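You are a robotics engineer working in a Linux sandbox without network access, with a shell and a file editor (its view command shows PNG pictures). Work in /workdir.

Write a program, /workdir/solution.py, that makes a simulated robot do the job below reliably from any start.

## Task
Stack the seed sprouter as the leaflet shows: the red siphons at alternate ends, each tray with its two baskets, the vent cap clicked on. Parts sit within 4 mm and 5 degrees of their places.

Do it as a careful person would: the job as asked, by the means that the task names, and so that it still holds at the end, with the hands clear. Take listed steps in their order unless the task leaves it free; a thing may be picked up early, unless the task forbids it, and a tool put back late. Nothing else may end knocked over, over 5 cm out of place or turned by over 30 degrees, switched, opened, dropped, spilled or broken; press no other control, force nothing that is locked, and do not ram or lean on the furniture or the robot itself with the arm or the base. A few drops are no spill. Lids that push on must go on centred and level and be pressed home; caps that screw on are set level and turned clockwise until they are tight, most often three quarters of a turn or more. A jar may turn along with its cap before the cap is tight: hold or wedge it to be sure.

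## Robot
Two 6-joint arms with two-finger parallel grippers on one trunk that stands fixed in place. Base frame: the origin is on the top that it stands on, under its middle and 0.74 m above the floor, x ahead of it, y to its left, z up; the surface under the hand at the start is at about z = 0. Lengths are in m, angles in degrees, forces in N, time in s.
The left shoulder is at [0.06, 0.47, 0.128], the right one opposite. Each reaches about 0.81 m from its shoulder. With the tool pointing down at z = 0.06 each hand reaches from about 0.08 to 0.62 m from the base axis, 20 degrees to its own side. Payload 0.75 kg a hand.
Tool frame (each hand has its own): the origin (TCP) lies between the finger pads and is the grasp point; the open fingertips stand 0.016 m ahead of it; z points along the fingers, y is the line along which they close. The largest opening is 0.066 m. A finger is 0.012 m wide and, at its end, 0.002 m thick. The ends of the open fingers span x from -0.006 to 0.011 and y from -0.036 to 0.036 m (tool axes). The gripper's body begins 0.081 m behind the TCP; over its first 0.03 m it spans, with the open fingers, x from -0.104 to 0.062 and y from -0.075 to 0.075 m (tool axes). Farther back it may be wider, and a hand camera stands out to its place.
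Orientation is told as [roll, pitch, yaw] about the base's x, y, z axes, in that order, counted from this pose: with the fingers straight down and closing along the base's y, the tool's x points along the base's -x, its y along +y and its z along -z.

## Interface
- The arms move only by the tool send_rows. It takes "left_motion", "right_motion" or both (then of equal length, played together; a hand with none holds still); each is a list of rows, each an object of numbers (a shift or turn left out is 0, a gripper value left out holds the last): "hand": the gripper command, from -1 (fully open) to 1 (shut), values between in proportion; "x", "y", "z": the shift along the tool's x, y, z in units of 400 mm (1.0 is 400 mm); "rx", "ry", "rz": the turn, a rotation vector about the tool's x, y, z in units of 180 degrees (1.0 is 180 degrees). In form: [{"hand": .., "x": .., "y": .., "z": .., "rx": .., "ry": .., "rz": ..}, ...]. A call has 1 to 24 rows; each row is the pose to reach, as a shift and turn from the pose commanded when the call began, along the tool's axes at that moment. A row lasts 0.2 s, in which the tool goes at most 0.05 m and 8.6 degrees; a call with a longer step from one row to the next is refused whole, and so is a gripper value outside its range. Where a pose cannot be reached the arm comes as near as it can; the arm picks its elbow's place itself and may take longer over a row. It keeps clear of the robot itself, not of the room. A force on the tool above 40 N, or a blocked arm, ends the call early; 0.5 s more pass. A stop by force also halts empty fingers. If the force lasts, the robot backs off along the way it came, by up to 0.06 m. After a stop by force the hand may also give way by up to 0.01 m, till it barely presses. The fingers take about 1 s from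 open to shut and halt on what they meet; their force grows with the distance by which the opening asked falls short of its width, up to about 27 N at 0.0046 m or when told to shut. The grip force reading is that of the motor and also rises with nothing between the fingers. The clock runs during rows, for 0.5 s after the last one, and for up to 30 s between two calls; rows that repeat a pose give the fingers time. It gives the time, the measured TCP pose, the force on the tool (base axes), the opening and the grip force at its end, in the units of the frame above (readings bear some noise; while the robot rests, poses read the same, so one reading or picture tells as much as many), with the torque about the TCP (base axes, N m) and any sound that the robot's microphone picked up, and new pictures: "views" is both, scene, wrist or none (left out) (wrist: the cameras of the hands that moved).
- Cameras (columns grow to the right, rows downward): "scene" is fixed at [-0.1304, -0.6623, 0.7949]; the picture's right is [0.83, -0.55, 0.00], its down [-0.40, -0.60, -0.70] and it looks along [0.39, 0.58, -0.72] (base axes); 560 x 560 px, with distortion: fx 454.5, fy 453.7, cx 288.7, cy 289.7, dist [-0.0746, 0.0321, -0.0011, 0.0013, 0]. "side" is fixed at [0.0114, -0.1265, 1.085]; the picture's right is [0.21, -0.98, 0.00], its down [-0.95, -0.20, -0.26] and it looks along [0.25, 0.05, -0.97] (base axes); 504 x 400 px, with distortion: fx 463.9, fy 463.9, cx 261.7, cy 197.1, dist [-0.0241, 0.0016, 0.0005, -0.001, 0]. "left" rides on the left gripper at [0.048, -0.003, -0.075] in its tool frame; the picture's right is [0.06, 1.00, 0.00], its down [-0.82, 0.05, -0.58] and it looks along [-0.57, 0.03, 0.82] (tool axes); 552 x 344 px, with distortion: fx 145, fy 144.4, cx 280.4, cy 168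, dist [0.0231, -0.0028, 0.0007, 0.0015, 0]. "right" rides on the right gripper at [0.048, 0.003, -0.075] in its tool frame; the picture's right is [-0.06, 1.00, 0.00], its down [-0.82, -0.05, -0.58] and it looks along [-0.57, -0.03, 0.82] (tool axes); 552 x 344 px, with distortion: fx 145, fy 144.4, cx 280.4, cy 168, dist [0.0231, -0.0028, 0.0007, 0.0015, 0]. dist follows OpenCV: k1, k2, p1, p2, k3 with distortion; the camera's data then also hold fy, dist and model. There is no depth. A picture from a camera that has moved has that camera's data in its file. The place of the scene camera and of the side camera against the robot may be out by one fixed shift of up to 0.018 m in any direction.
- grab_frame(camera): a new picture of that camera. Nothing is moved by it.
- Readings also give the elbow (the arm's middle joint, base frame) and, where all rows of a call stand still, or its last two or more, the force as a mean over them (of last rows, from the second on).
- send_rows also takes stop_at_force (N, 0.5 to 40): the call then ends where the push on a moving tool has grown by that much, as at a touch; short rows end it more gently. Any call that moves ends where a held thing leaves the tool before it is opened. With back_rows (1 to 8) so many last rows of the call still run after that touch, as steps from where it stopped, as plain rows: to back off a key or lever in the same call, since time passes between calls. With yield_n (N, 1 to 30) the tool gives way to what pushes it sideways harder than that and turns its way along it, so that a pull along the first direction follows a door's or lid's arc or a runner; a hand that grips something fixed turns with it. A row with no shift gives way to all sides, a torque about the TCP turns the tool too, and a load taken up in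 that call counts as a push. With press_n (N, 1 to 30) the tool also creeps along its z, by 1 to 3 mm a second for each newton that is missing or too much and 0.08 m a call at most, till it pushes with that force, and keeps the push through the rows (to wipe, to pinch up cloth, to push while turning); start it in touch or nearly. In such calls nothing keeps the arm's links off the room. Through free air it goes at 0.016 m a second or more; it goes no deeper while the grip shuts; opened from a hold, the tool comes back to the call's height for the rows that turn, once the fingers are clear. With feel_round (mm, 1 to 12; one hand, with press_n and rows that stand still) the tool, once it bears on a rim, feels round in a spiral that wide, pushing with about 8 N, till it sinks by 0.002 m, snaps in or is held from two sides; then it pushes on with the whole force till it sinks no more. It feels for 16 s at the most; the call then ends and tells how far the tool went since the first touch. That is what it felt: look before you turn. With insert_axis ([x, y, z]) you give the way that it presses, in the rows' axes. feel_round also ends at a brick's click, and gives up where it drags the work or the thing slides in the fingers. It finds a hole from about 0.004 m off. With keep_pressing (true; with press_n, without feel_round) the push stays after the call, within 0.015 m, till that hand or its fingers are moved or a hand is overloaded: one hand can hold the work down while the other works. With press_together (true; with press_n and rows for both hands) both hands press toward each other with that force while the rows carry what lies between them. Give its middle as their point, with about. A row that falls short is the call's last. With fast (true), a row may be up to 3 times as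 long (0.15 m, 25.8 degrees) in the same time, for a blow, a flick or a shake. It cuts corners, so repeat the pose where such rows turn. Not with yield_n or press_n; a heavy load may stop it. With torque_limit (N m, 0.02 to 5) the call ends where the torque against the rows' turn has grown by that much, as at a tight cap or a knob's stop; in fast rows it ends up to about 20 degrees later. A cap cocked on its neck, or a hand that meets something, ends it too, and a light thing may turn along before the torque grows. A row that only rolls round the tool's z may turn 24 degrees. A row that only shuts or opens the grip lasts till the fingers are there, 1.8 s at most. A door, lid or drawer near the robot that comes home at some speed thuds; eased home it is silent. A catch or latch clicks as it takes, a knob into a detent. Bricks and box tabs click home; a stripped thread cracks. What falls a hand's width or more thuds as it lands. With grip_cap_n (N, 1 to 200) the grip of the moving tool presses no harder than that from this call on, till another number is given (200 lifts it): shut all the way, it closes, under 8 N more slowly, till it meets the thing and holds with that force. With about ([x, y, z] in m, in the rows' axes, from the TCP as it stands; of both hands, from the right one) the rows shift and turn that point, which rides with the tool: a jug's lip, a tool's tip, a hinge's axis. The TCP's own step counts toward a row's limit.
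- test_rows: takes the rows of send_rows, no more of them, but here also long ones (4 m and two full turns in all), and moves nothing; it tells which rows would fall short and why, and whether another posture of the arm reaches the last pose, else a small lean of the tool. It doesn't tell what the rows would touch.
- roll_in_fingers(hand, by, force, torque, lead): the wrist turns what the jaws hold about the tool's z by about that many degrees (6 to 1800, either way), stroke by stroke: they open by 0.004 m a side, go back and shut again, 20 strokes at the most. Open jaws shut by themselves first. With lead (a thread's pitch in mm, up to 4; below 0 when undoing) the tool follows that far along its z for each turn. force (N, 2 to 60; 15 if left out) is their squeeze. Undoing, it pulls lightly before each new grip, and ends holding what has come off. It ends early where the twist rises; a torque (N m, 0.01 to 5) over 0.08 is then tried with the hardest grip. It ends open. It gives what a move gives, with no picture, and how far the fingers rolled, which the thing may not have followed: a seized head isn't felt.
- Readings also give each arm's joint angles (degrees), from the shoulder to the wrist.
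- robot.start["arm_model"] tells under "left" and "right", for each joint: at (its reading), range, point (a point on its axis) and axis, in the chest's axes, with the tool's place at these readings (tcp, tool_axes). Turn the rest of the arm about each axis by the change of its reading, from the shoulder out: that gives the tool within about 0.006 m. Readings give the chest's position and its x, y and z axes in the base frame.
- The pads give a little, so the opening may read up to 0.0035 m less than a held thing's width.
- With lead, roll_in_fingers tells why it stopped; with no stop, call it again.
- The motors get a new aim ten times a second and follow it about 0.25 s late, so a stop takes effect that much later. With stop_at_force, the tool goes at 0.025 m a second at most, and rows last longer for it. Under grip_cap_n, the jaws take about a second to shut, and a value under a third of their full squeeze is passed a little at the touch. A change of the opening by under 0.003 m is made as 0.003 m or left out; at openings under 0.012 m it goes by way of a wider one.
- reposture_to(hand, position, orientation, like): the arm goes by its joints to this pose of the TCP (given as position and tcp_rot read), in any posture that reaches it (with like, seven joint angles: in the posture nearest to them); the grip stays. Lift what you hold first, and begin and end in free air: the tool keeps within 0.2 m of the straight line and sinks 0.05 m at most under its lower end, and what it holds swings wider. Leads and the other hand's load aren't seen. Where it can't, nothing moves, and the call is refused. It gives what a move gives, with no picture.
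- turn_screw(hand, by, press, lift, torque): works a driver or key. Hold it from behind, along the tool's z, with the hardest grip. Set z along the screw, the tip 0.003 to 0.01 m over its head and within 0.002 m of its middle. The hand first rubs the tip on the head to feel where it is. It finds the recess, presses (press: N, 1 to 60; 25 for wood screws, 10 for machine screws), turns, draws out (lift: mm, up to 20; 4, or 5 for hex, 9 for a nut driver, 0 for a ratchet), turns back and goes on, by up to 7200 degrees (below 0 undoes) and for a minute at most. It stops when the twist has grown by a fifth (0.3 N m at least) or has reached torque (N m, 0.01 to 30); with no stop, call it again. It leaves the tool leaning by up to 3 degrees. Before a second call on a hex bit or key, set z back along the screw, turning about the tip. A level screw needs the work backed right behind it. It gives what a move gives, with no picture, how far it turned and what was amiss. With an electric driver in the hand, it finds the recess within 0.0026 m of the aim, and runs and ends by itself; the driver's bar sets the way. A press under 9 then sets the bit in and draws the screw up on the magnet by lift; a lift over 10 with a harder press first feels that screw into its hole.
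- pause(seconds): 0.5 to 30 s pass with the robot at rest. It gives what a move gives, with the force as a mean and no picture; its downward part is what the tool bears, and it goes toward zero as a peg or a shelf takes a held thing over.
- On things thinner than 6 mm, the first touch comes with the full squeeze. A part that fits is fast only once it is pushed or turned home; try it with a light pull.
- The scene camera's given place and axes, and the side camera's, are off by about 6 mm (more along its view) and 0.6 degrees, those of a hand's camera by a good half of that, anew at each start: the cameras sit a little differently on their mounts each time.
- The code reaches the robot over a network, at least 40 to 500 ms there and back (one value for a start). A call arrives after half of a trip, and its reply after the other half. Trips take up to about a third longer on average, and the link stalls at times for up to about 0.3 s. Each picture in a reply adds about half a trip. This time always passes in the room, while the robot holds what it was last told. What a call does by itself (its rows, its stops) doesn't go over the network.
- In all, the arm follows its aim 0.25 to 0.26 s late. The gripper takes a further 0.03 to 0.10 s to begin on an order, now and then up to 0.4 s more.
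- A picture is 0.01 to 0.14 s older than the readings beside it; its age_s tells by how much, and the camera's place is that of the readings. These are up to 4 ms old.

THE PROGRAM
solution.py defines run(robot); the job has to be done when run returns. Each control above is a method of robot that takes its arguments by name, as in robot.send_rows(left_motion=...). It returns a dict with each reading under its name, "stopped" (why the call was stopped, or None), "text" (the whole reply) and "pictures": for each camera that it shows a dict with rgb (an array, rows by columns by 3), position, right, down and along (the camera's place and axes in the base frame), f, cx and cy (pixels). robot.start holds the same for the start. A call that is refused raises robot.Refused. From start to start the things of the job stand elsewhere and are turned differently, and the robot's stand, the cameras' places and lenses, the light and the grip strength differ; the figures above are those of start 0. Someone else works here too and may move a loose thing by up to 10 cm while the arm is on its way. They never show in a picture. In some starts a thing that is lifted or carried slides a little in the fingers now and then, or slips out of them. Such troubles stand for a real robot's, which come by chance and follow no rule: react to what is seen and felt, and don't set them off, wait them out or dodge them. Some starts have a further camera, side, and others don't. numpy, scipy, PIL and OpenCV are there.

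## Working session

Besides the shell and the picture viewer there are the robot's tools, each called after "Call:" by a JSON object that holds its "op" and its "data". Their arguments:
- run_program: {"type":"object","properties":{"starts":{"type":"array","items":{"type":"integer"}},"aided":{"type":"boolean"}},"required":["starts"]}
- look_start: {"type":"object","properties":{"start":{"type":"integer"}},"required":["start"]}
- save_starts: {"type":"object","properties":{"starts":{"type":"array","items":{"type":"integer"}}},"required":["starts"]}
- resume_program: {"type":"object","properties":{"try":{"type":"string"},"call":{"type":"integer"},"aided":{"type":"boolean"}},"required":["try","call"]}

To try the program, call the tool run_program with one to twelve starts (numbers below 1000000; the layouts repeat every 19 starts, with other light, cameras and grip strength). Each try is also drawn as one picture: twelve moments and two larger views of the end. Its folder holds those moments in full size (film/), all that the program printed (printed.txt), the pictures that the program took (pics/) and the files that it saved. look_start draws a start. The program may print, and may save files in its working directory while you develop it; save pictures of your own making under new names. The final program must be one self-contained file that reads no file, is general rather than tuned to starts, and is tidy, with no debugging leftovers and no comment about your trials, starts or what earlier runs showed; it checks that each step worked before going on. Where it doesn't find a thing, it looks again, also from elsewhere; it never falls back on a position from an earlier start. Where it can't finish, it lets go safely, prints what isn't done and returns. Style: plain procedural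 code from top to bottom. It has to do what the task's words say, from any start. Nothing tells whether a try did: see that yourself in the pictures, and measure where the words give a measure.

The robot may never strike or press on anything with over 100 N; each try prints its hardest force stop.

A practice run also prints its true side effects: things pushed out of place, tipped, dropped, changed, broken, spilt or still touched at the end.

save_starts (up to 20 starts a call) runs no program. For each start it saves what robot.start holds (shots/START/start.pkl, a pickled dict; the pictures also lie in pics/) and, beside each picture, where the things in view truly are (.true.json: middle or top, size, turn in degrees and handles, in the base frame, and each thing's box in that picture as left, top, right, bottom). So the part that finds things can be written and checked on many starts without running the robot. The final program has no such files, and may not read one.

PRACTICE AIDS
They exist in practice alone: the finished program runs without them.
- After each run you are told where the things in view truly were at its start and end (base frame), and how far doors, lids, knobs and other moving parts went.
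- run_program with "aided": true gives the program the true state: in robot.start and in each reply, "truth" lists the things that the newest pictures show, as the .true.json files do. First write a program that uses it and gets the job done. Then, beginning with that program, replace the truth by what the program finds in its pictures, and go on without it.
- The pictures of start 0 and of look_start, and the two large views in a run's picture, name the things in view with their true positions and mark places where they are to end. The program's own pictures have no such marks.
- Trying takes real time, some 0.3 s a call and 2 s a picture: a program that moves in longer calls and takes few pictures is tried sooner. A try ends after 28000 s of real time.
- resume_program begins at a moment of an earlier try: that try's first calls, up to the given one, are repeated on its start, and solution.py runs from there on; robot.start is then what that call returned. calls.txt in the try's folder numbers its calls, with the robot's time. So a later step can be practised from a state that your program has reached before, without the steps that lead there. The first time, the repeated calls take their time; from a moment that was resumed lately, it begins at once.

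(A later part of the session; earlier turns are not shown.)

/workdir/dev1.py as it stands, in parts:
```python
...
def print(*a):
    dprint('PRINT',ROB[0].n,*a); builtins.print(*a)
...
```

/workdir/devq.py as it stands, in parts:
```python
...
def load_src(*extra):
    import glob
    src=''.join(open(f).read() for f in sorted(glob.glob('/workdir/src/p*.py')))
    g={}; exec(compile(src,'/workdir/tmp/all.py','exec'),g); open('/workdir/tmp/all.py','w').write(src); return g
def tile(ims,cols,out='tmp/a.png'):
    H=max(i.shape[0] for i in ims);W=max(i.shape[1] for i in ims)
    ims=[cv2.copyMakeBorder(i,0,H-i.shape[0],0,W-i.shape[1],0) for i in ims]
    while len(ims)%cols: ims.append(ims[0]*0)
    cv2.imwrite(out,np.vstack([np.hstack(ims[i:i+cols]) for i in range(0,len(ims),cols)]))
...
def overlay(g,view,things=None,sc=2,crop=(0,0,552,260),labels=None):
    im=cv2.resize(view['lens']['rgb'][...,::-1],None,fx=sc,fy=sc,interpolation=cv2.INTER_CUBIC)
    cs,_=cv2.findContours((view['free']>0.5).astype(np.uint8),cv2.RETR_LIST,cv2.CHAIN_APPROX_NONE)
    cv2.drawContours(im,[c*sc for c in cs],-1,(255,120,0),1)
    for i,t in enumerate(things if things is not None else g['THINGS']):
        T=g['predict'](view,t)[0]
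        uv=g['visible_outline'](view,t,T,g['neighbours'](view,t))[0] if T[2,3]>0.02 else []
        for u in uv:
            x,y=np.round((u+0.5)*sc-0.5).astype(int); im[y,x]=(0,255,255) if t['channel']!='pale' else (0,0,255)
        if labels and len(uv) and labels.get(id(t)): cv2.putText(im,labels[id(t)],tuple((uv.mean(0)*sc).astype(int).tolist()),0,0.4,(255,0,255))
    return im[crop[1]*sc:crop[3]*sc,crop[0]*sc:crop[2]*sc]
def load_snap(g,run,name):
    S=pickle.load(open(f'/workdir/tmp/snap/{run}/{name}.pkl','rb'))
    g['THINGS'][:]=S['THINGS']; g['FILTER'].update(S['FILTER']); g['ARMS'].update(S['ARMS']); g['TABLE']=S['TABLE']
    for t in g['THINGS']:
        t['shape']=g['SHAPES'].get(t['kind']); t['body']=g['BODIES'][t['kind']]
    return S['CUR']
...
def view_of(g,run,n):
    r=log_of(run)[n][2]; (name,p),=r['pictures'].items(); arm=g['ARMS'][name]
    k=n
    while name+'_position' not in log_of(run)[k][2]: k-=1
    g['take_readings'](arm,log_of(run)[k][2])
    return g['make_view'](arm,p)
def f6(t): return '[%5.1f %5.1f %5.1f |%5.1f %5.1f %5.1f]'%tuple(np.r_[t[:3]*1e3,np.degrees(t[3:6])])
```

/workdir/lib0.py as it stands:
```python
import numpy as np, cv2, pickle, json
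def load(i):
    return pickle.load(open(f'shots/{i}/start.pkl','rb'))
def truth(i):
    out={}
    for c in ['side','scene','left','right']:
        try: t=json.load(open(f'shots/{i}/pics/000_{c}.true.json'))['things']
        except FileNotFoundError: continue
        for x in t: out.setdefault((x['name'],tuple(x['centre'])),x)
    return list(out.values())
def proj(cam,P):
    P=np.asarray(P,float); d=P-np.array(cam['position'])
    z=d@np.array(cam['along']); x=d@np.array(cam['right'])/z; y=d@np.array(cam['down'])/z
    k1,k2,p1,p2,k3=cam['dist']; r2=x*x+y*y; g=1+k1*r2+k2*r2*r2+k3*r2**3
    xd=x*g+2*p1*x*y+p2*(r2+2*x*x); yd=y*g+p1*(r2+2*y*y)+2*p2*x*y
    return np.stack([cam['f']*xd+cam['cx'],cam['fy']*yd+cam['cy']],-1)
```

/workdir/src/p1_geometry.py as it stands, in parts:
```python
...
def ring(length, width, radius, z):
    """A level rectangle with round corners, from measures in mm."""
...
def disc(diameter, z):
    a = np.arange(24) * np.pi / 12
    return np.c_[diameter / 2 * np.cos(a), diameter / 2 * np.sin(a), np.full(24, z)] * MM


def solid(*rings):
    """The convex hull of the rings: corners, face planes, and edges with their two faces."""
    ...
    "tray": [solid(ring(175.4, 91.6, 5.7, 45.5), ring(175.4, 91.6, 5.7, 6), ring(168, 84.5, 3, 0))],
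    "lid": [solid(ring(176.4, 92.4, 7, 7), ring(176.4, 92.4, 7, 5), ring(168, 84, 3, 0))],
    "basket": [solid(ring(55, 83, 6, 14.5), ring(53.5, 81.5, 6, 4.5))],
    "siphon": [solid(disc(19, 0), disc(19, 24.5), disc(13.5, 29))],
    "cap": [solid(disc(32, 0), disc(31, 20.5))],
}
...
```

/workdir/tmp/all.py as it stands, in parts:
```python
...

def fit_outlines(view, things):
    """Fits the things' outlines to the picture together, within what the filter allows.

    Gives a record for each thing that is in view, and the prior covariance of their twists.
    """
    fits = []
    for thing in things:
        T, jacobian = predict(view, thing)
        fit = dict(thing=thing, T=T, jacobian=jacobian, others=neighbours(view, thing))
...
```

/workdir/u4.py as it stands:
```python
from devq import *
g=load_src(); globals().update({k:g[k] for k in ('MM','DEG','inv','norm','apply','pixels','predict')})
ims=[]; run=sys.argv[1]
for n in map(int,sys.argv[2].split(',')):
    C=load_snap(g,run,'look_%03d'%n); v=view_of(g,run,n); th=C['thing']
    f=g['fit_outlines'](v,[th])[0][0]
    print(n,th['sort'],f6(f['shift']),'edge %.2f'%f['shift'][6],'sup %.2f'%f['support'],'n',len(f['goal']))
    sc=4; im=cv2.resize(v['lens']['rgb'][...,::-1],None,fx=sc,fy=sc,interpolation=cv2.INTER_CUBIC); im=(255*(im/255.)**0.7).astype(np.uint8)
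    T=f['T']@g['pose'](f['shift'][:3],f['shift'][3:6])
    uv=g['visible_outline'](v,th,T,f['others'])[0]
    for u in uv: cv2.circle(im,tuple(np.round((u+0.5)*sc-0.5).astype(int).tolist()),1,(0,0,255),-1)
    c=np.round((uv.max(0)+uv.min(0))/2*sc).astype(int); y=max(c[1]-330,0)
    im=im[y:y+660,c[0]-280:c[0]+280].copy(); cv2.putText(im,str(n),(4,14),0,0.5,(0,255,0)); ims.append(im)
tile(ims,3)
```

```bash
cd /workdir && export OMP_NUM_THREADS=1 && cp -r src tmp/src015 && python - <<'E'
import re
p='src/p1_geometry.py'; s=open(p).read()
s=s.replace('''    "lid": [solid(ring(176.4, 92.4, 7, 7), ring(176.4, 92.4, 7, 5), ring(168, 84, 3, 0))],
    "basket": [solid(ring(55, 83, 6, 14.5), ring(53.5, 81.5, 6, 4.5))],''','''    "lid": [solid(ring(178, 92.1, 6.7, 7), ring(178, 92.1, 6.7, 3.5), ring(168, 84, 3, 0))],
    "basket": [solid(ring(55.6, 83, 7, 14.5), ring(49.2, 76.2, 3.7, 0.5)),
               solid(ring(6.5, 21, 1, 2), ring(6.5, 21, 1, 30))],''')
s=s.replace('''"cap": [solid(disc(32, 0), disc(31, 20.5))],''','''"cap": [solid(disc(32.2, 0), disc(31.1, 20))],''')
open(p,'w').write(s)
E
cat > v1.py <<'E'
# support and fitted shift of one kind on snapshots, old shapes against new
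from devq import *
import glob
kind=sys.argv[1]
g=load_src(); old={}; exec(open('tmp/src015/p1_geometry.py').read(),old); new=dict(g['SHAPES'])
R={0:[],1:[]}
for run in sys.argv[2:]:
  for f in sorted(glob.glob(f'tmp/snap/{run}/look_*.pkl')):
    n=int(f[-7:-4]); out=[]
    for k,S in enumerate((old['SHAPES'],new)):
        g['SHAPES'].update(S); C=load_snap(g,run,'look_%03d'%n); th=C.get('thing')
        if not th or th['kind']!=kind: break
        v=view_of(g,run,n)
        if th['hand']: g['loosen_grip'](v['arm'],1,2)
        else: g['loosen_node'](th,g['spread'](1,0,0,1))
        g['track'](v); fit=th['fit']
        if not fit: break
        rel=g['twist'](g['misfit'](C['place'])) if 'place' in C else np.zeros(6)
        out.append((fit['support'],fit['shift'][6],rel,bool(th['hand']),th['placed']))
    if len(out)==2:
        for k in (0,1): R[k].append(out[k])
        if min(out[0][0],out[1][0])<0.7 or (out[0][4] and kind!='basket'): print(run,n,'held' if out[0][3] else 'placed' if out[0][4] else 'loose',*['%.2f %.2f %s'%(o[0],o[1],f6(o[2])) for o in out])
for k in (0,1):
    for name,m in (('held',lambda o:o[3]),('placed',lambda o:o[4]),('loose',lambda o:not o[3] and not o[4])):
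        A=[o for o in R[k] if m(o)]; s=np.array([o[0] for o in A]); print(k,name,len(A),'sup mean %.3f p10 %.2f edge %.2f'%(s.mean(),np.percentile(s,10),np.mean([o[1] for o in A])), f6(np.mean([o[2] for o in A],0)) if name=='placed' else '', f6(np.std([o[2] for o in A],0)) if name=='placed' else '')
E
(python v1.py basket 015_start0 015_start1 015_start5 015_start17 > tmp/o1.txt &  python v1.py lid 015_start0 015_start1 015_start5 015_start17 > tmp/o2.txt; wait); cat tmp/o1.txt tmp/o2.txt | cut -c1-160
```

```text
015_start0 115 loose 0.89 0.68 [  0.0   0.0   0.0 |  0.0   0.0   0.0] 0.39 0.40 [  0.0   0.0   0.0 |  0.0   0.0   0.0]
015_start0 359 loose 0.01 0.17 [  0.0   0.0   0.0 |  0.0   0.0   0.0] 0.01 0.16 [  0.0   0.0   0.0 |  0.0   0.0   0.0]
015_start0 398 placed 0.01 0.12 [  0.9   0.5  -0.0 | -3.1  -0.4   0.3] 0.04 0.00 [  0.9   0.4  -0.0 | -3.1  -0.4   0.3]
015_start0 406 placed 0.71 0.43 [  1.0   0.0  -2.1 | -2.2  -1.8   1.2] 0.64 0.27 [  1.0  -0.2  -1.1 | -2.7  -0.6   0.1]
015_start1 121 held 0.66 -0.32 [  0.5  -0.5  -0.7 | -0.3  -0.1   0.0] 0.91 -0.29 [  0.8   0.1  -0.3 | -0.3  -0.3  -0.0]
015_start1 179 loose 0.63 0.88 [  0.0   0.0   0.0 |  0.0   0.0   0.0] 0.86 0.85 [  0.0   0.0   0.0 |  0.0   0.0   0.0]
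015_start1 225 held 1.00 0.15 [ -0.1  -0.2  60.3 | -1.1  -0.3   0.3] 0.54 -0.55 [ -0.4  -0.4  59.8 | -0.1   0.0   0.0]
015_start1 315 loose 0.62 -0.04 [  0.0   0.0   0.0 |  0.0   0.0   0.0] 0.85 0.02 [  0.0   0.0   0.0 |  0.0   0.0   0.0]
015_start1 322 loose 0.46 -0.00 [  0.0   0.0   0.0 |  0.0   0.0   0.0] 0.75 -0.14 [  0.0   0.0   0.0 |  0.0   0.0   0.0]
015_start1 324 held 0.49 0.12 [  0.0   0.0   0.0 |  0.0   0.0   0.0] 0.92 -0.32 [  0.0   0.0   0.0 |  0.0   0.0   0.0]
015_start1 327 held 0.56 0.41 [  4.7  -6.4  58.5 | -0.1  -0.3   0.1] 0.70 -0.49 [  4.7  -4.9  59.5 |  0.0   0.1  -0.3]
015_start1 329 held 0.63 0.42 [  7.9  -4.7  41.3 | -0.1  -0.1  -0.1] 0.89 -0.59 [  9.9  -4.5  42.7 | -0.2  -3.1   0.1]
015_start1 333 held 0.50 0.42 [  1.4  -2.5  58.4 |  0.3  -0.3   0.2] 0.95 -0.41 [  2.9  -2.4  59.2 |  0.2  -2.9   0.4]
015_start1 335 held 0.47 0.45 [  0.9   0.5   4.3 |  0.2  -0.5   0.1] 0.81 -0.20 [  2.7   0.6   4.9 |  0.3  -3.9   0.1]
015_start1 341 held 0.56 0.41 [ -0.5   0.4   1.8 | -0.0   0.4   0.1] 0.77 -0.30 [  1.3   0.4   2.6 | -0.0  -2.6   0.1]
015_start1 379 loose 0.58 0.20 [  0.0   0.0   0.0 |  0.0   0.0   0.0] 0.72 0.11 [  0.0   0.0   0.0 |  0.0   0.0   0.0]
015_start1 386 loose 0.57 0.19 [  0.0   0.0   0.0 |  0.0   0.0   0.0] 0.78 0.03 [  0.0   0.0   0.0 |  0.0   0.0   0.0]
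015_start1 391 held 0.64 0.24 [ -3.7   1.9  59.7 | -0.8  -0.2   0.2] 0.92 0.09 [ -3.3   1.9  59.3 |  0.0  -0.3   0.2]
015_start1 402 held 0.62 0.22 [  0.8  -1.6   1.1 | -1.2  -0.1   0.2] 0.91 -0.22 [  0.7  -0.6   1.6 | -0.4  -0.3   0.1]
015_start5 99 loose 0.63 0.35 [  0.0   0.0   0.0 |  0.0   0.0   0.0] 0.89 0.48 [  0.0   0.0   0.0 |  0.0   0.0   0.0]
015_start5 108 held 0.44 0.03 [  0.0   0.0   0.0 |  0.0   0.0   0.0] 0.76 0.05 [  0.0   0.0   0.0 |  0.0   0.0   0.0]
015_start5 215 loose 0.68 -0.34 [  0.0   0.0   0.0 |  0.0   0.0   0.0] 0.72 -0.42 [  0.0   0.0   0.0 |  0.0   0.0   0.0]
015_start5 217 loose 0.65 -0.38 [  0.0   0.0   0.0 |  0.0   0.0   0.0] 0.90 -0.63 [  0.0   0.0   0.0 |  0.0   0.0   0.0]
015_start5 249 loose 0.71 -0.16 [  0.0   0.0   0.0 |  0.0   0.0   0.0] 0.49 -0.19 [  0.0   0.0   0.0 |  0.0   0.0   0.0]
015_start5 251 loose 0.70 -0.52 [  0.0   0.0   0.0 |  0.0   0.0   0.0] 0.45 -0.21 [  0.0   0.0   0.0 |  0.0   0.0   0.0]
015_start5 256 loose 0.68 -0.29 [  0.0   0.0   0.0 |  0.0   0.0   0.0] 0.61 -0.11 [  0.0   0.0   0.0 |  0.0   0.0   0.0]
015_start5 258 held 0.50 0.24 [  0.0   0.0   0.0 |  0.0   0.0   0.0] 0.68 -0.24 [  0.0   0.0   0.0 |  0.0   0.0   0.0]
015_start5 260 held 0.54 0.54 [  2.1   0.3  56.9 |  0.0  -0.6  -0.6] 0.84 -0.46 [  2.8  -0.1  58.7 |  0.2  -0.7  -0.7]
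015_start5 262 held 0.58 0.48 [  1.4  -0.2  41.3 | -0.0   0.2  -0.2] 0.91 -0.55 [  2.1  -0.5  43.2 |  0.1   0.3  -0.2]
015_start5 271 held 0.63 0.43 [ -4.5  -1.2  -0.8 |  0.3   7.0  -0.4] 0.65 -0.31 [  0.5  -1.0  -0.1 |  0.1   0.5   0.1]
015_start5 340 loose 0.71 0.10 [  0.0   0.0   0.0 |  0.0   0.0   0.0] 0.68 -0.15 [  0.0   0.0   0.0 |  0.0   0.0   0.0]
015_start5 346 loose 0.65 0.01 [  0.0   0.0   0.0 |  0.0   0.0   0.0] 0.61 -0.22 [  0.0   0.0   0.0 |  0.0   0.0   0.0]
015_start5 348 held 0.82 0.29 [  0.0   0.0   0.0 |  0.0   0.0   0.0] 0.13 -0.17 [  0.0   0.0   0.0 |  0.0   0.0   0.0]
015_start5 424 placed 0.21 0.34 [ -1.5   0.7   0.4 | -1.2  -0.9  -0.1] 0.42 0.06 [ -1.5   0.7   0.4 | -1.2  -0.9  -0.1]
015_start17 104 loose 0.55 0.15 [  0.0   0.0   0.0 |  0.0   0.0   0.0] 0.93 -0.07 [  0.0   0.0   0.0 |  0.0   0.0   0.0]
015_start17 108 held 0.57 -0.26 [ -2.4  -1.9  62.0 | -0.1   0.5  -0.1] 0.80 0.11 [ -2.2  -0.1  61.0 |  1.9   0.4  -0.5]
015_start17 302 loose 0.70 -0.33 [  0.0   0.0   0.0 |  0.0   0.0   0.0] 0.83 0.61 [  0.0   0.0   0.0 |  0.0   0.0   0.0]
015_start17 308 loose 0.56 0.03 [  0.0   0.0   0.0 |  0.0   0.0   0.0] 0.96 -0.21 [  0.0   0.0   0.0 |  0.0   0.0   0.0]
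015_start17 310 held 0.68 0.16 [  0.0   0.0   0.0 |  0.0   0.0   0.0] 0.91 -0.22 [  0.0   0.0   0.0 |  0.0   0.0   0.0]
015_start17 313 held 0.66 -0.02 [ -0.9  -1.0  54.1 | -0.7  -2.0  -0.2] 0.87 -0.35 [ -1.6  -0.9  54.6 | -0.7  -1.9  -0.3]
0 held 117 sup mean 0.852 p10 0.63 edge -0.02  
0 placed 30 sup mean 0.854 p10 0.77 edge -0.07 [  0.2   0.0  -0.8 | -0.2  -0.3   0.0] [  1.3   0.9   1.1 |  2.2   0.7   0.4]
0 loose 77 sup mean 0.837 p10 0.63 edge 0.31  
1 held 117 sup mean 0.886 p10 0.81 edge -0.20  
1 placed 30 sup mean 0.867 p10 0.77 edge -0.19 [  0.2   0.1  -0.9 |  0.0  -0.2   0.0] [  1.3   0.8   1.0 |  1.9   0.7   0.3]
1 loose 77 sup mean 0.875 p10 0.72 edge 0.12  
015_start0 515 held 0.34 -0.13 [  0.6  -1.5   3.9 |  0.1   0.1   0.2] 0.96 0.07 [  1.2  -2.5   3.5 | -3.0  -0.9  -0.2]
015_start0 525 placed 0.99 -0.44 [ -2.2  -1.2   1.9 |  0.7  -0.6   0.0] 1.00 -0.13 [ -1.9  -1.2   0.9 |  0.1  -0.3   0.1]
015_start1 464 placed 0.69 -0.05 [ -0.1   0.2   2.4 | -0.2   0.2  -0.1] 0.95 0.10 [ -0.7   0.2   1.2 | -0.1  -1.0  -0.1]
015_start5 481 held 0.64 -0.32 [  0.7  -1.5  11.1 | -0.4  -0.3   0.2] 0.96 -0.16 [  1.4  -2.5  10.3 |  0.4   0.3  -0.5]
015_start5 561 placed 0.99 -0.31 [ -0.9  -1.7   2.0 |  0.8  -0.4  -0.0] 1.00 -0.08 [ -0.5  -1.7   1.0 |  0.1  -0.3  -0.0]
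015_start17 427 loose 0.00 0.00 [  0.0   0.0   0.0 |  0.0   0.0   0.0] 0.00 0.00 [  0.0   0.0   0.0 |  0.0   0.0   0.0]
015_start17 432 loose 0.02 0.18 [  0.0   0.0   0.0 |  0.0   0.0   0.0] 0.02 -0.08 [  0.0   0.0   0.0 |  0.0   0.0   0.0]
015_start17 437 loose 0.87 0.63 [  0.0   0.0   0.0 |  0.0   0.0   0.0] 0.62 0.58 [  0.0   0.0   0.0 |  0.0   0.0   0.0]
015_start17 469 placed 1.00 -0.58 [  0.6  -0.2   2.6 |  0.5  -1.2   0.1] 1.00 -0.21 [  1.0  -0.3   1.1 |  0.5  -0.4   0.0]
015_start17 494 placed 0.96 -0.46 [  1.2  -0.7   2.7 |  1.3   0.2  -0.0] 0.97 -0.22 [  0.9  -0.6   1.7 |  0.3   0.1  -0.1]
015_start17 517 placed 0.95 -0.47 [  0.9  -0.8   2.6 |  1.2   0.4  -0.0] 0.99 -0.16 [  0.7  -0.8   1.4 |  0.5   0.3  -0.0]
015_start17 551 placed 0.97 -0.38 [ -0.4  -1.4   2.3 |  1.2   0.3   0.1] 1.00 -0.13 [ -0.8  -1.4   1.2 |  0.4   0.2   0.1]
015_start17 582 placed 0.96 -0.45 [ -0.8  -1.6   2.6 |  1.2   0.3   0.1] 1.00 -0.20 [ -1.1  -1.6   1.4 |  0.3   0.3   0.0]
015_start17 674 held 0.70 -0.37 [ 14.6  26.1  55.6 |  1.5  -0.7   1.8] 0.69 -0.18 [ 15.4  25.8  55.3 |  1.7  -0.9   1.9]
015_start17 683 placed 1.00 -0.37 [  0.3   1.5   2.0 | -1.0  -0.3   0.1] 1.00 -0.20 [  0.7   1.5   1.0 | -0.1  -0.3   0.1]
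0 held 94 sup mean 0.939 p10 0.91 edge -0.40  
0 placed 9 sup mean 0.945 p10 0.90 edge -0.39 [ -0.2  -0.7   2.3 |  0.6  -0.1   0.0] [  1.0   1.0   0.3 |  0.7   0.5   0.1]
0 loose 35 sup mean 0.886 p10 0.86 edge -0.08  
1 held 94 sup mean 0.970 p10 0.95 edge -0.05  
1 placed 9 sup mean 0.989 p10 0.96 edge -0.14 [ -0.2  -0.7   1.2 |  0.2  -0.1   0.0] [  1.0   1.0   0.2 |  0.2   0.4   0.1]
1 loose 35 sup mean 0.874 p10 0.79 edge 0.05  
```

```bash
cd /workdir && export OMP_NUM_THREADS=1 && python u4.py 015_start5 348,249,251,346,256,271
```

```text
348 purple basket [ -0.1   0.2  -0.9 |  0.1  -0.1  -0.0] edge -0.40 sup 0.11 n 108
249 orange basket [ -0.9  -0.2   0.5 | -0.3  -0.6   0.3] edge -0.19 sup 0.47 n 141
251 orange basket [ -0.6   1.6  -1.1 |  0.2   0.2   0.0] edge -0.31 sup 0.33 n 175
346 purple basket [ -0.2  -0.2  -0.2 |  0.1   0.2  -0.1] edge -0.21 sup 0.60 n 108
256 orange basket [  0.3   0.2   1.3 |  1.7  -0.0  -0.1] edge -0.14 sup 0.58 n 136
271 orange basket [  0.1  -0.5   1.2 | -0.3  -0.1   0.2] edge -0.18 sup 0.66 n 122
```

View /workdir/tmp/a.png

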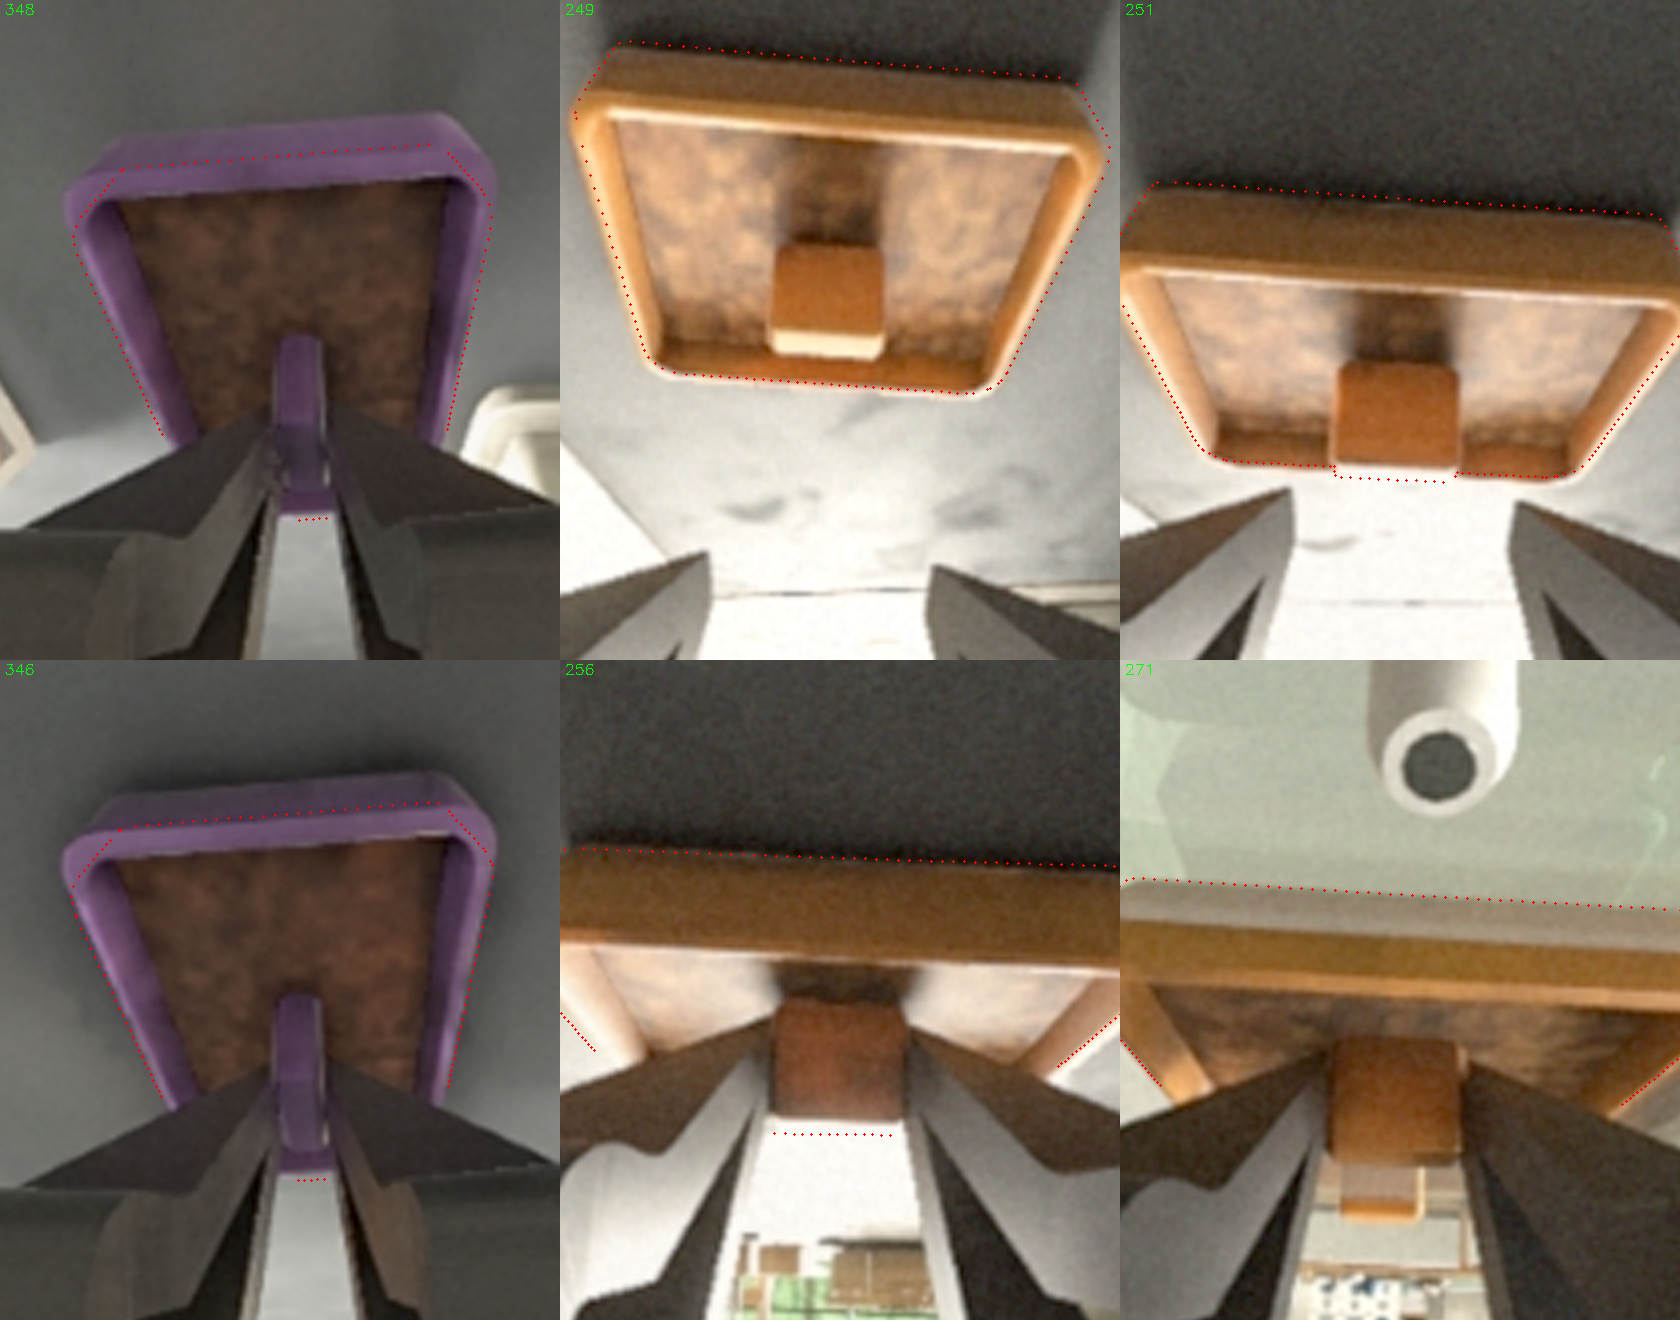

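```bash
cd /workdir && export OMP_NUM_THREADS=1 && grep -n -A14 "PICK purple" runs/015_start5/dbg.txt | cut -c1-200 | head -40; cat > v2.py <<'E'
from devq import *
g=load_src(); globals().update({k:g[k] for k in ('MM','DEG','inv','norm','apply','pixels','predict')})
ims=[]; run=sys.argv[1]; sp=eval(sys.argv[3])
for n in map(int,sys.argv[2].split(',')):
    C=load_snap(g,run,'look_%03d'%n); v=view_of(g,run,n); th=C['thing']; g['loosen_node'](th,g['spread'](*sp))
    f=g['fit_outlines'](v,[th])[0][0]
    print(n,th['sort'],f6(f['shift']),'edge %.2f'%f['shift'][6],'sup %.2f'%f['support'],'n',len(f['goal']))
    sc=4; im=cv2.resize(v['lens']['rgb'][...,::-1],None,fx=sc,fy=sc,interpolation=cv2.INTER_CUBIC); im=(255*(im/255.)**0.7).astype(np.uint8)
    T=f['T']@g['pose'](f['shift'][:3],f['shift'][3:6])
    for U,c in ((f['T'],(255,255,0)),(T,(0,0,255))):
      uv=g['visible_outline'](v,th,U,f['others'])[0]
      for u in uv: cv2.circle(im,tuple(np.round((u+0.5)*sc-0.5).astype(int).tolist()),1,c,-1)
    c=np.round((uv.max(0)+uv.min(0))/2*sc).astype(int); y=max(c[1]-260,0)
    im=im[y:y+520,max(c[0]-280,0):c[0]+280].copy(); cv2.putText(im,str(n),(4,14),0,0.5,(0,255,0)); ims.append(im)
tile(ims,3)
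E
python v2.py 015_start5 338,340,346 "(4,0.1,0.1,3)"
```

```text
181:PICK purple basket [0.455, -0.19, 0.0] right 90 24 cost 6.0 call 334 t 661.5
182-   look 338 thing 0.74/1.00 base -   TRUE [0.457, -0.195] yaw -174.0 tilt 0 z [0.0, 0.03]
183-   look 340 thing 0.71/0.76 base -   TRUE [0.457, -0.195] yaw -174.0 tilt 0 z [0.0, 0.03]
184-   settle 1 [ -1.0   0.8   0.2 |  0.1   0.0   0.0] -> [ -0.8   0.3   0.3 | -0.1  -0.0  -0.1]
185-   settle 2 [ -1.8  -0.5  -0.3 | -0.2   0.1  -0.5] -> [ -0.3  -0.2  -0.5 | -0.2  -0.6   0.2]
186-   grip 6.7
187-   look 346 thing 0.65/0.61 base -   TRUE [0.457, -0.195] yaw -175.0 tilt 0 z [0.0, 0.03]
188-   look 348 thing 0.83/0.63 base -  SLID[ -0.2   3.0  -1.6 |  0.0   0.4  -0.1] TRUE [0.458, -0.197] yaw -175.0 tilt 0 z [0.06, 0.091]
189-  PLACE on tray call 348
190-   look 351 thing 0.80/0.63 base 0.75/0.17 rel[ -5.1   3.7  57.9 |  0.3  -0.2   0.9] d[  0.2  -0.3   0.0 | -0.1  -0.2  -0.2] TRUE [0.323, 0.025] yaw 92.0 tilt 1 z [0.195, 0.226]
191-  LOWER nudge [0. 0. 0.]
192-   look 353 thing 0.82/0.62 base 0.69/0.21 rel[  0.2   0.3  40.9 |  0.3   0.1   0.9] d[  0.1  -0.1   0.1 | -0.2  -0.2  -0.0] TRUE [0.327, 0.031] yaw 92.0 tilt 1 z [0.178, 0.209]
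193-   settle 10 [  0.1  -0.9   2.0 |  0.8  -0.5  -0.9] -> [  0.3   1.4   1.8 |  0.3  -0.2  -0.0]
194-   dip 364 rel[ -1.2   1.0  33.3 |  0.3   0.2   0.2] lag 3.2 F [0.3, -0.3, 2.5]
195-   step 365 rel[ -0.2  -0.8  22.0 | -0.0  -0.2  -0.1] lag -0.0 F [9.4, 22.4, 5.8]
--
203:PICK purple basket [0.444, -0.317, -0.0] right 90 -8 cost 0.3 call 373 t 729.0
204-   look 377 thing 1.00/0.71 base -   TRUE [0.445, -0.322] yaw -127.0 tilt 0 z [0.0, 0.03]
205-   look 379 thing 1.00/0.65 base -   TRUE [0.445, -0.322] yaw -127.0 tilt 0 z [0.0, 0.03]
206-   settle 3 [  0.1   2.0   0.1 |  0.1   0.0  -0.0] -> [ -0.5  -0.5  -0.1 | -0.4   0.3  -0.2]
207-   grip 6.7
208-   look 385 thing 1.00/0.55 base -   TRUE [0.446, -0.322] yaw -127.0 tilt 0 z [0.0, 0.03]
209-   look 387 thing 1.00/0.55 base -  d[  0.1   0.1  -0.1 |  0.2   0.0  -0.2] TRUE [0.446, -0.321] yaw -128.0 tilt 1 z [0.06, 0.091]
210-  PLACE on tray call 387
211-   look 390 thing 0.95/0.37 base 0.98/0.40 rel[  1.1   1.6  57.6 | -1.2  -0.2  -0.2] SLID[  0.2   1.0  -0.1 | -1.2  -0.2  -0.1] TRUE [0.327, -0.034] yaw -89.0 tilt 0 z [0.194, 0.224]
212-  LOWER nudge [0. 0. 0.]
213-   look 392 thing 0.95/0.39 base 0.97/0.37 rel[  0.2  -0.9  37.3 | -0.3  -0.2   0.1] d[  0.2  -0.0   0.1 | -0.5  -0.3   0.0] TRUE [0.33, -0.036] yaw -88.0 tilt 1 z [0.172, 0.205]
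214-   settle 2 [ -1.3  -0.8   5.6 |  0.5  -0.1  -0.0] -> [  0.6   0.3  -1.9 | -0.3  -0.0  -0.1]
215-   dip 395 rel[  0.0  -0.6  30.6 |  0.4   0.3  -0.0] lag 0.6 F [-5.4, -7.5, -2.6]
216-   step 396 rel[ -0.7  -1.1  21.6 | -0.0   0.3  -0.1] lag -0.3 F [10.6, 17.0, 5.4]
217-   step 397 rel[  0.2  -1.0  14.5 |  0.2  -0.1  -0.2] lag 0.5 F [10.1, 15.9, 5.8]
338 purple basket [  0.6   0.3  -0.0 |  0.4   0.1   0.0] edge 0.07 sup 0.81 n 129
340 purple basket [  0.1   0.0  -0.4 |  0.7   0.1   0.1] edge -0.07 sup 0.68 n 122
346 purple basket [ -0.2   3.3  -0.7 | -0.5   0.2  -0.1] edge 0.04 sup 0.78 n 116
```

View /workdir/tmp/a.png

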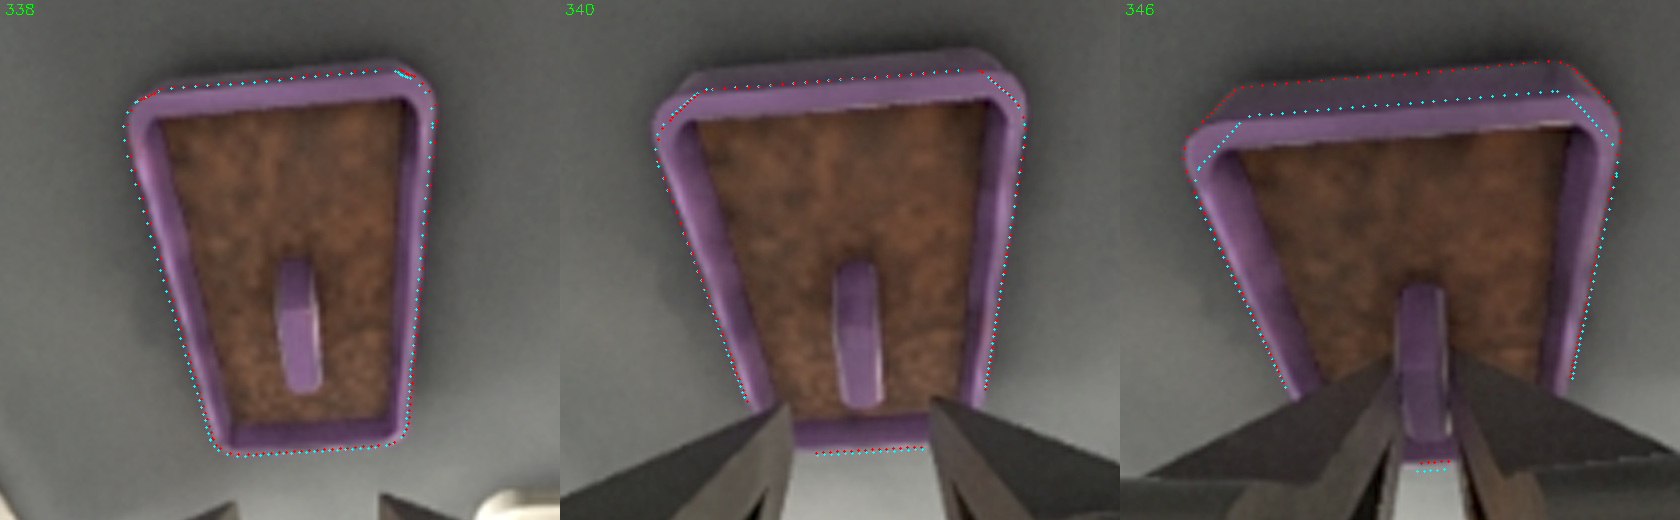

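```bash
cd /workdir && export OMP_NUM_THREADS=1 && cat > v3.py <<'E'
# support of the thing in hand / at hand for variants of the channels
from devq import *
import glob
g=load_src(); kinds=sys.argv[1].split(',')
def chan(v,a):
    ch={name: v["rgb"] @ np.float32(mix) for name, mix in g['CHANNELS'].items()}
    light=ch['pale']+np.float32(a*v['mat'])
    for name,c in ch.items(): c*= 80/v['mat'] if name=='pale' else 80*(1+a)/light
    v['channels']=ch
A=(1,0.5,0.25,0.1); R={}
for run in sys.argv[2:]:
  for f in sorted(glob.glob(f'tmp/snap/{run}/look_*.pkl')):
    n=int(f[-7:-4]); C=load_snap(g,run,'look_%03d'%n); th=C.get('thing')
    if not th or th['kind'] not in kinds: continue
    v=view_of(g,run,n)
    if th['hand']: g['loosen_grip'](v['arm'],2,3)
    else: g['loosen_node'](th,g['spread'](2.5,0,0,2))
    out=[]
    for a in A:
        chan(v,a); F=g['fit_outlines'](v,[th])[0]
        if not F: break
        fit=F[0]; good=fit['clear']; r=(fit['motion']@fit['shift']-fit['goal'])[good]
        out.append((fit['support'],fit['shift'][6],np.median(abs(r)) if len(r) else 1))
    if len(out)==len(A) and max(o[0] for o in out)>0.45:
        R.setdefault((th['sort'],'held' if th['hand'] else 'stands'),[]).append(out)
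        if min(o[0] for o in out)<0.6: print(run,n,th['sort'],np.array(out)[:,0])
for k in sorted(R):
    x=np.array(R[k]); print('%-26s'%(k,),len(x),'sup',x[:,:,0].mean(0),'p10',np.percentile(x[:,:,0],10,axis=0),'edge',x[:,:,1].mean(0),'res',x[:,:,2].mean(0))
E
(python v3.py basket 015_start0 015_start1 015_start5 015_start17 > tmp/o1.txt &  python v3.py lid,siphon 015_start0 015_start1 015_start5 015_start17 > tmp/o2.txt; wait); cat tmp/o1.txt tmp/o2.txt | cut -c1-200
```

```text
015_start0 115 green basket [0.4  0.97 0.75 0.75]
015_start0 406 purple basket [0.   0.62 0.   0.  ]
015_start1 322 purple basket [0.78 0.69 0.72 0.58]
015_start5 217 orange basket [0.74 0.51 0.94 1.  ]
015_start5 249 orange basket [0.63 0.61 0.58 0.61]
015_start5 251 orange basket [0.5  0.54 0.52 0.57]
015_start5 256 orange basket [0.69 0.71 0.54 0.65]
015_start5 260 orange basket [0.45 0.84 0.34 0.82]
015_start5 340 purple basket [0.68 0.62 0.67 0.59]
015_start5 348 purple basket [0.94 0.95 0.91 0.2 ]
015_start5 424 purple basket [0.41 0.47 0.51 0.51]
015_start17 302 purple basket [0.58 0.51 0.61 0.64]
015_start17 315 purple basket [0.88 0.78 0.59 0.61]
015_start17 325 purple basket [0.88 0.83 0.76 0.59]
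('green basket', 'held')   32 sup [0.92 0.91 0.9  0.89] p10 [0.83 0.83 0.82 0.79] edge [-0.19 -0.19 -0.18 -0.16] res [0.19 0.19 0.19 0.2 ]
('green basket', 'stands') 32 sup [0.91 0.92 0.91 0.89] p10 [0.82 0.82 0.82 0.79] edge [0.14 0.15 0.18 0.09] res [0.21 0.21 0.22 0.23]
('orange basket', 'held')  35 sup [0.87 0.87 0.85 0.85] p10 [0.73 0.78 0.76 0.75] edge [-0.13 -0.12 -0.13 -0.1 ] res [0.2  0.2  0.21 0.2 ]
('orange basket', 'stands') 32 sup [0.86 0.85 0.85 0.86] p10 [0.69 0.71 0.67 0.73] edge [-0.07 -0.08 -0.14 -0.15] res [0.22 0.24 0.24 0.23]
('purple basket', 'held')  50 sup [0.89 0.88 0.86 0.83] p10 [0.81 0.81 0.76 0.71] edge [-0.18 -0.18 -0.17 -0.16] res [0.2  0.22 0.22 0.22]
('purple basket', 'stands') 41 sup [0.87 0.87 0.85 0.84] p10 [0.7  0.64 0.63 0.62] edge [0.05 0.07 0.1  0.12] res [0.21 0.23 0.24 0.26]
015_start5 144 siphon [0. 1. 1. 1.]
015_start17 123 siphon [0.84 0.8  0.86 0.59]
015_start17 396 siphon [0.68 0.55 0.61 0.71]
015_start17 398 siphon [0.8  0.67 0.58 0.6 ]
015_start17 403 siphon [0.85 0.74 0.7  0.57]
015_start17 432 lid [0.62 0.55 0.62 0.61]
015_start17 437 lid [0.63 0.6  0.53 0.5 ]
('lid', 'held')            94 sup [0.97 0.97 0.96 0.96] p10 [0.94 0.95 0.93 0.95] edge [-0.05 -0.06 -0.06 -0.07] res [0.15 0.15 0.15 0.15]
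('lid', 'stands')          43 sup [0.93 0.92 0.91 0.91] p10 [0.82 0.79 0.81 0.81] edge [ 0.02  0.03  0.01 -0.01] res [0.19 0.18 0.17 0.18]
('siphon', 'held')         57 sup [0.97 0.97 0.96 0.96] p10 [0.89 0.89 0.87 0.86] edge [-0.14 -0.15 -0.16 -0.17] res [0.14 0.16 0.16 0.17]
('siphon', 'stands')       48 sup [0.91 0.9  0.9  0.89] p10 [0.82 0.74 0.77 0.71] edge [-0.06 -0.08 -0.07 -0.06] res [0.2  0.22 0.21 0.22]
```

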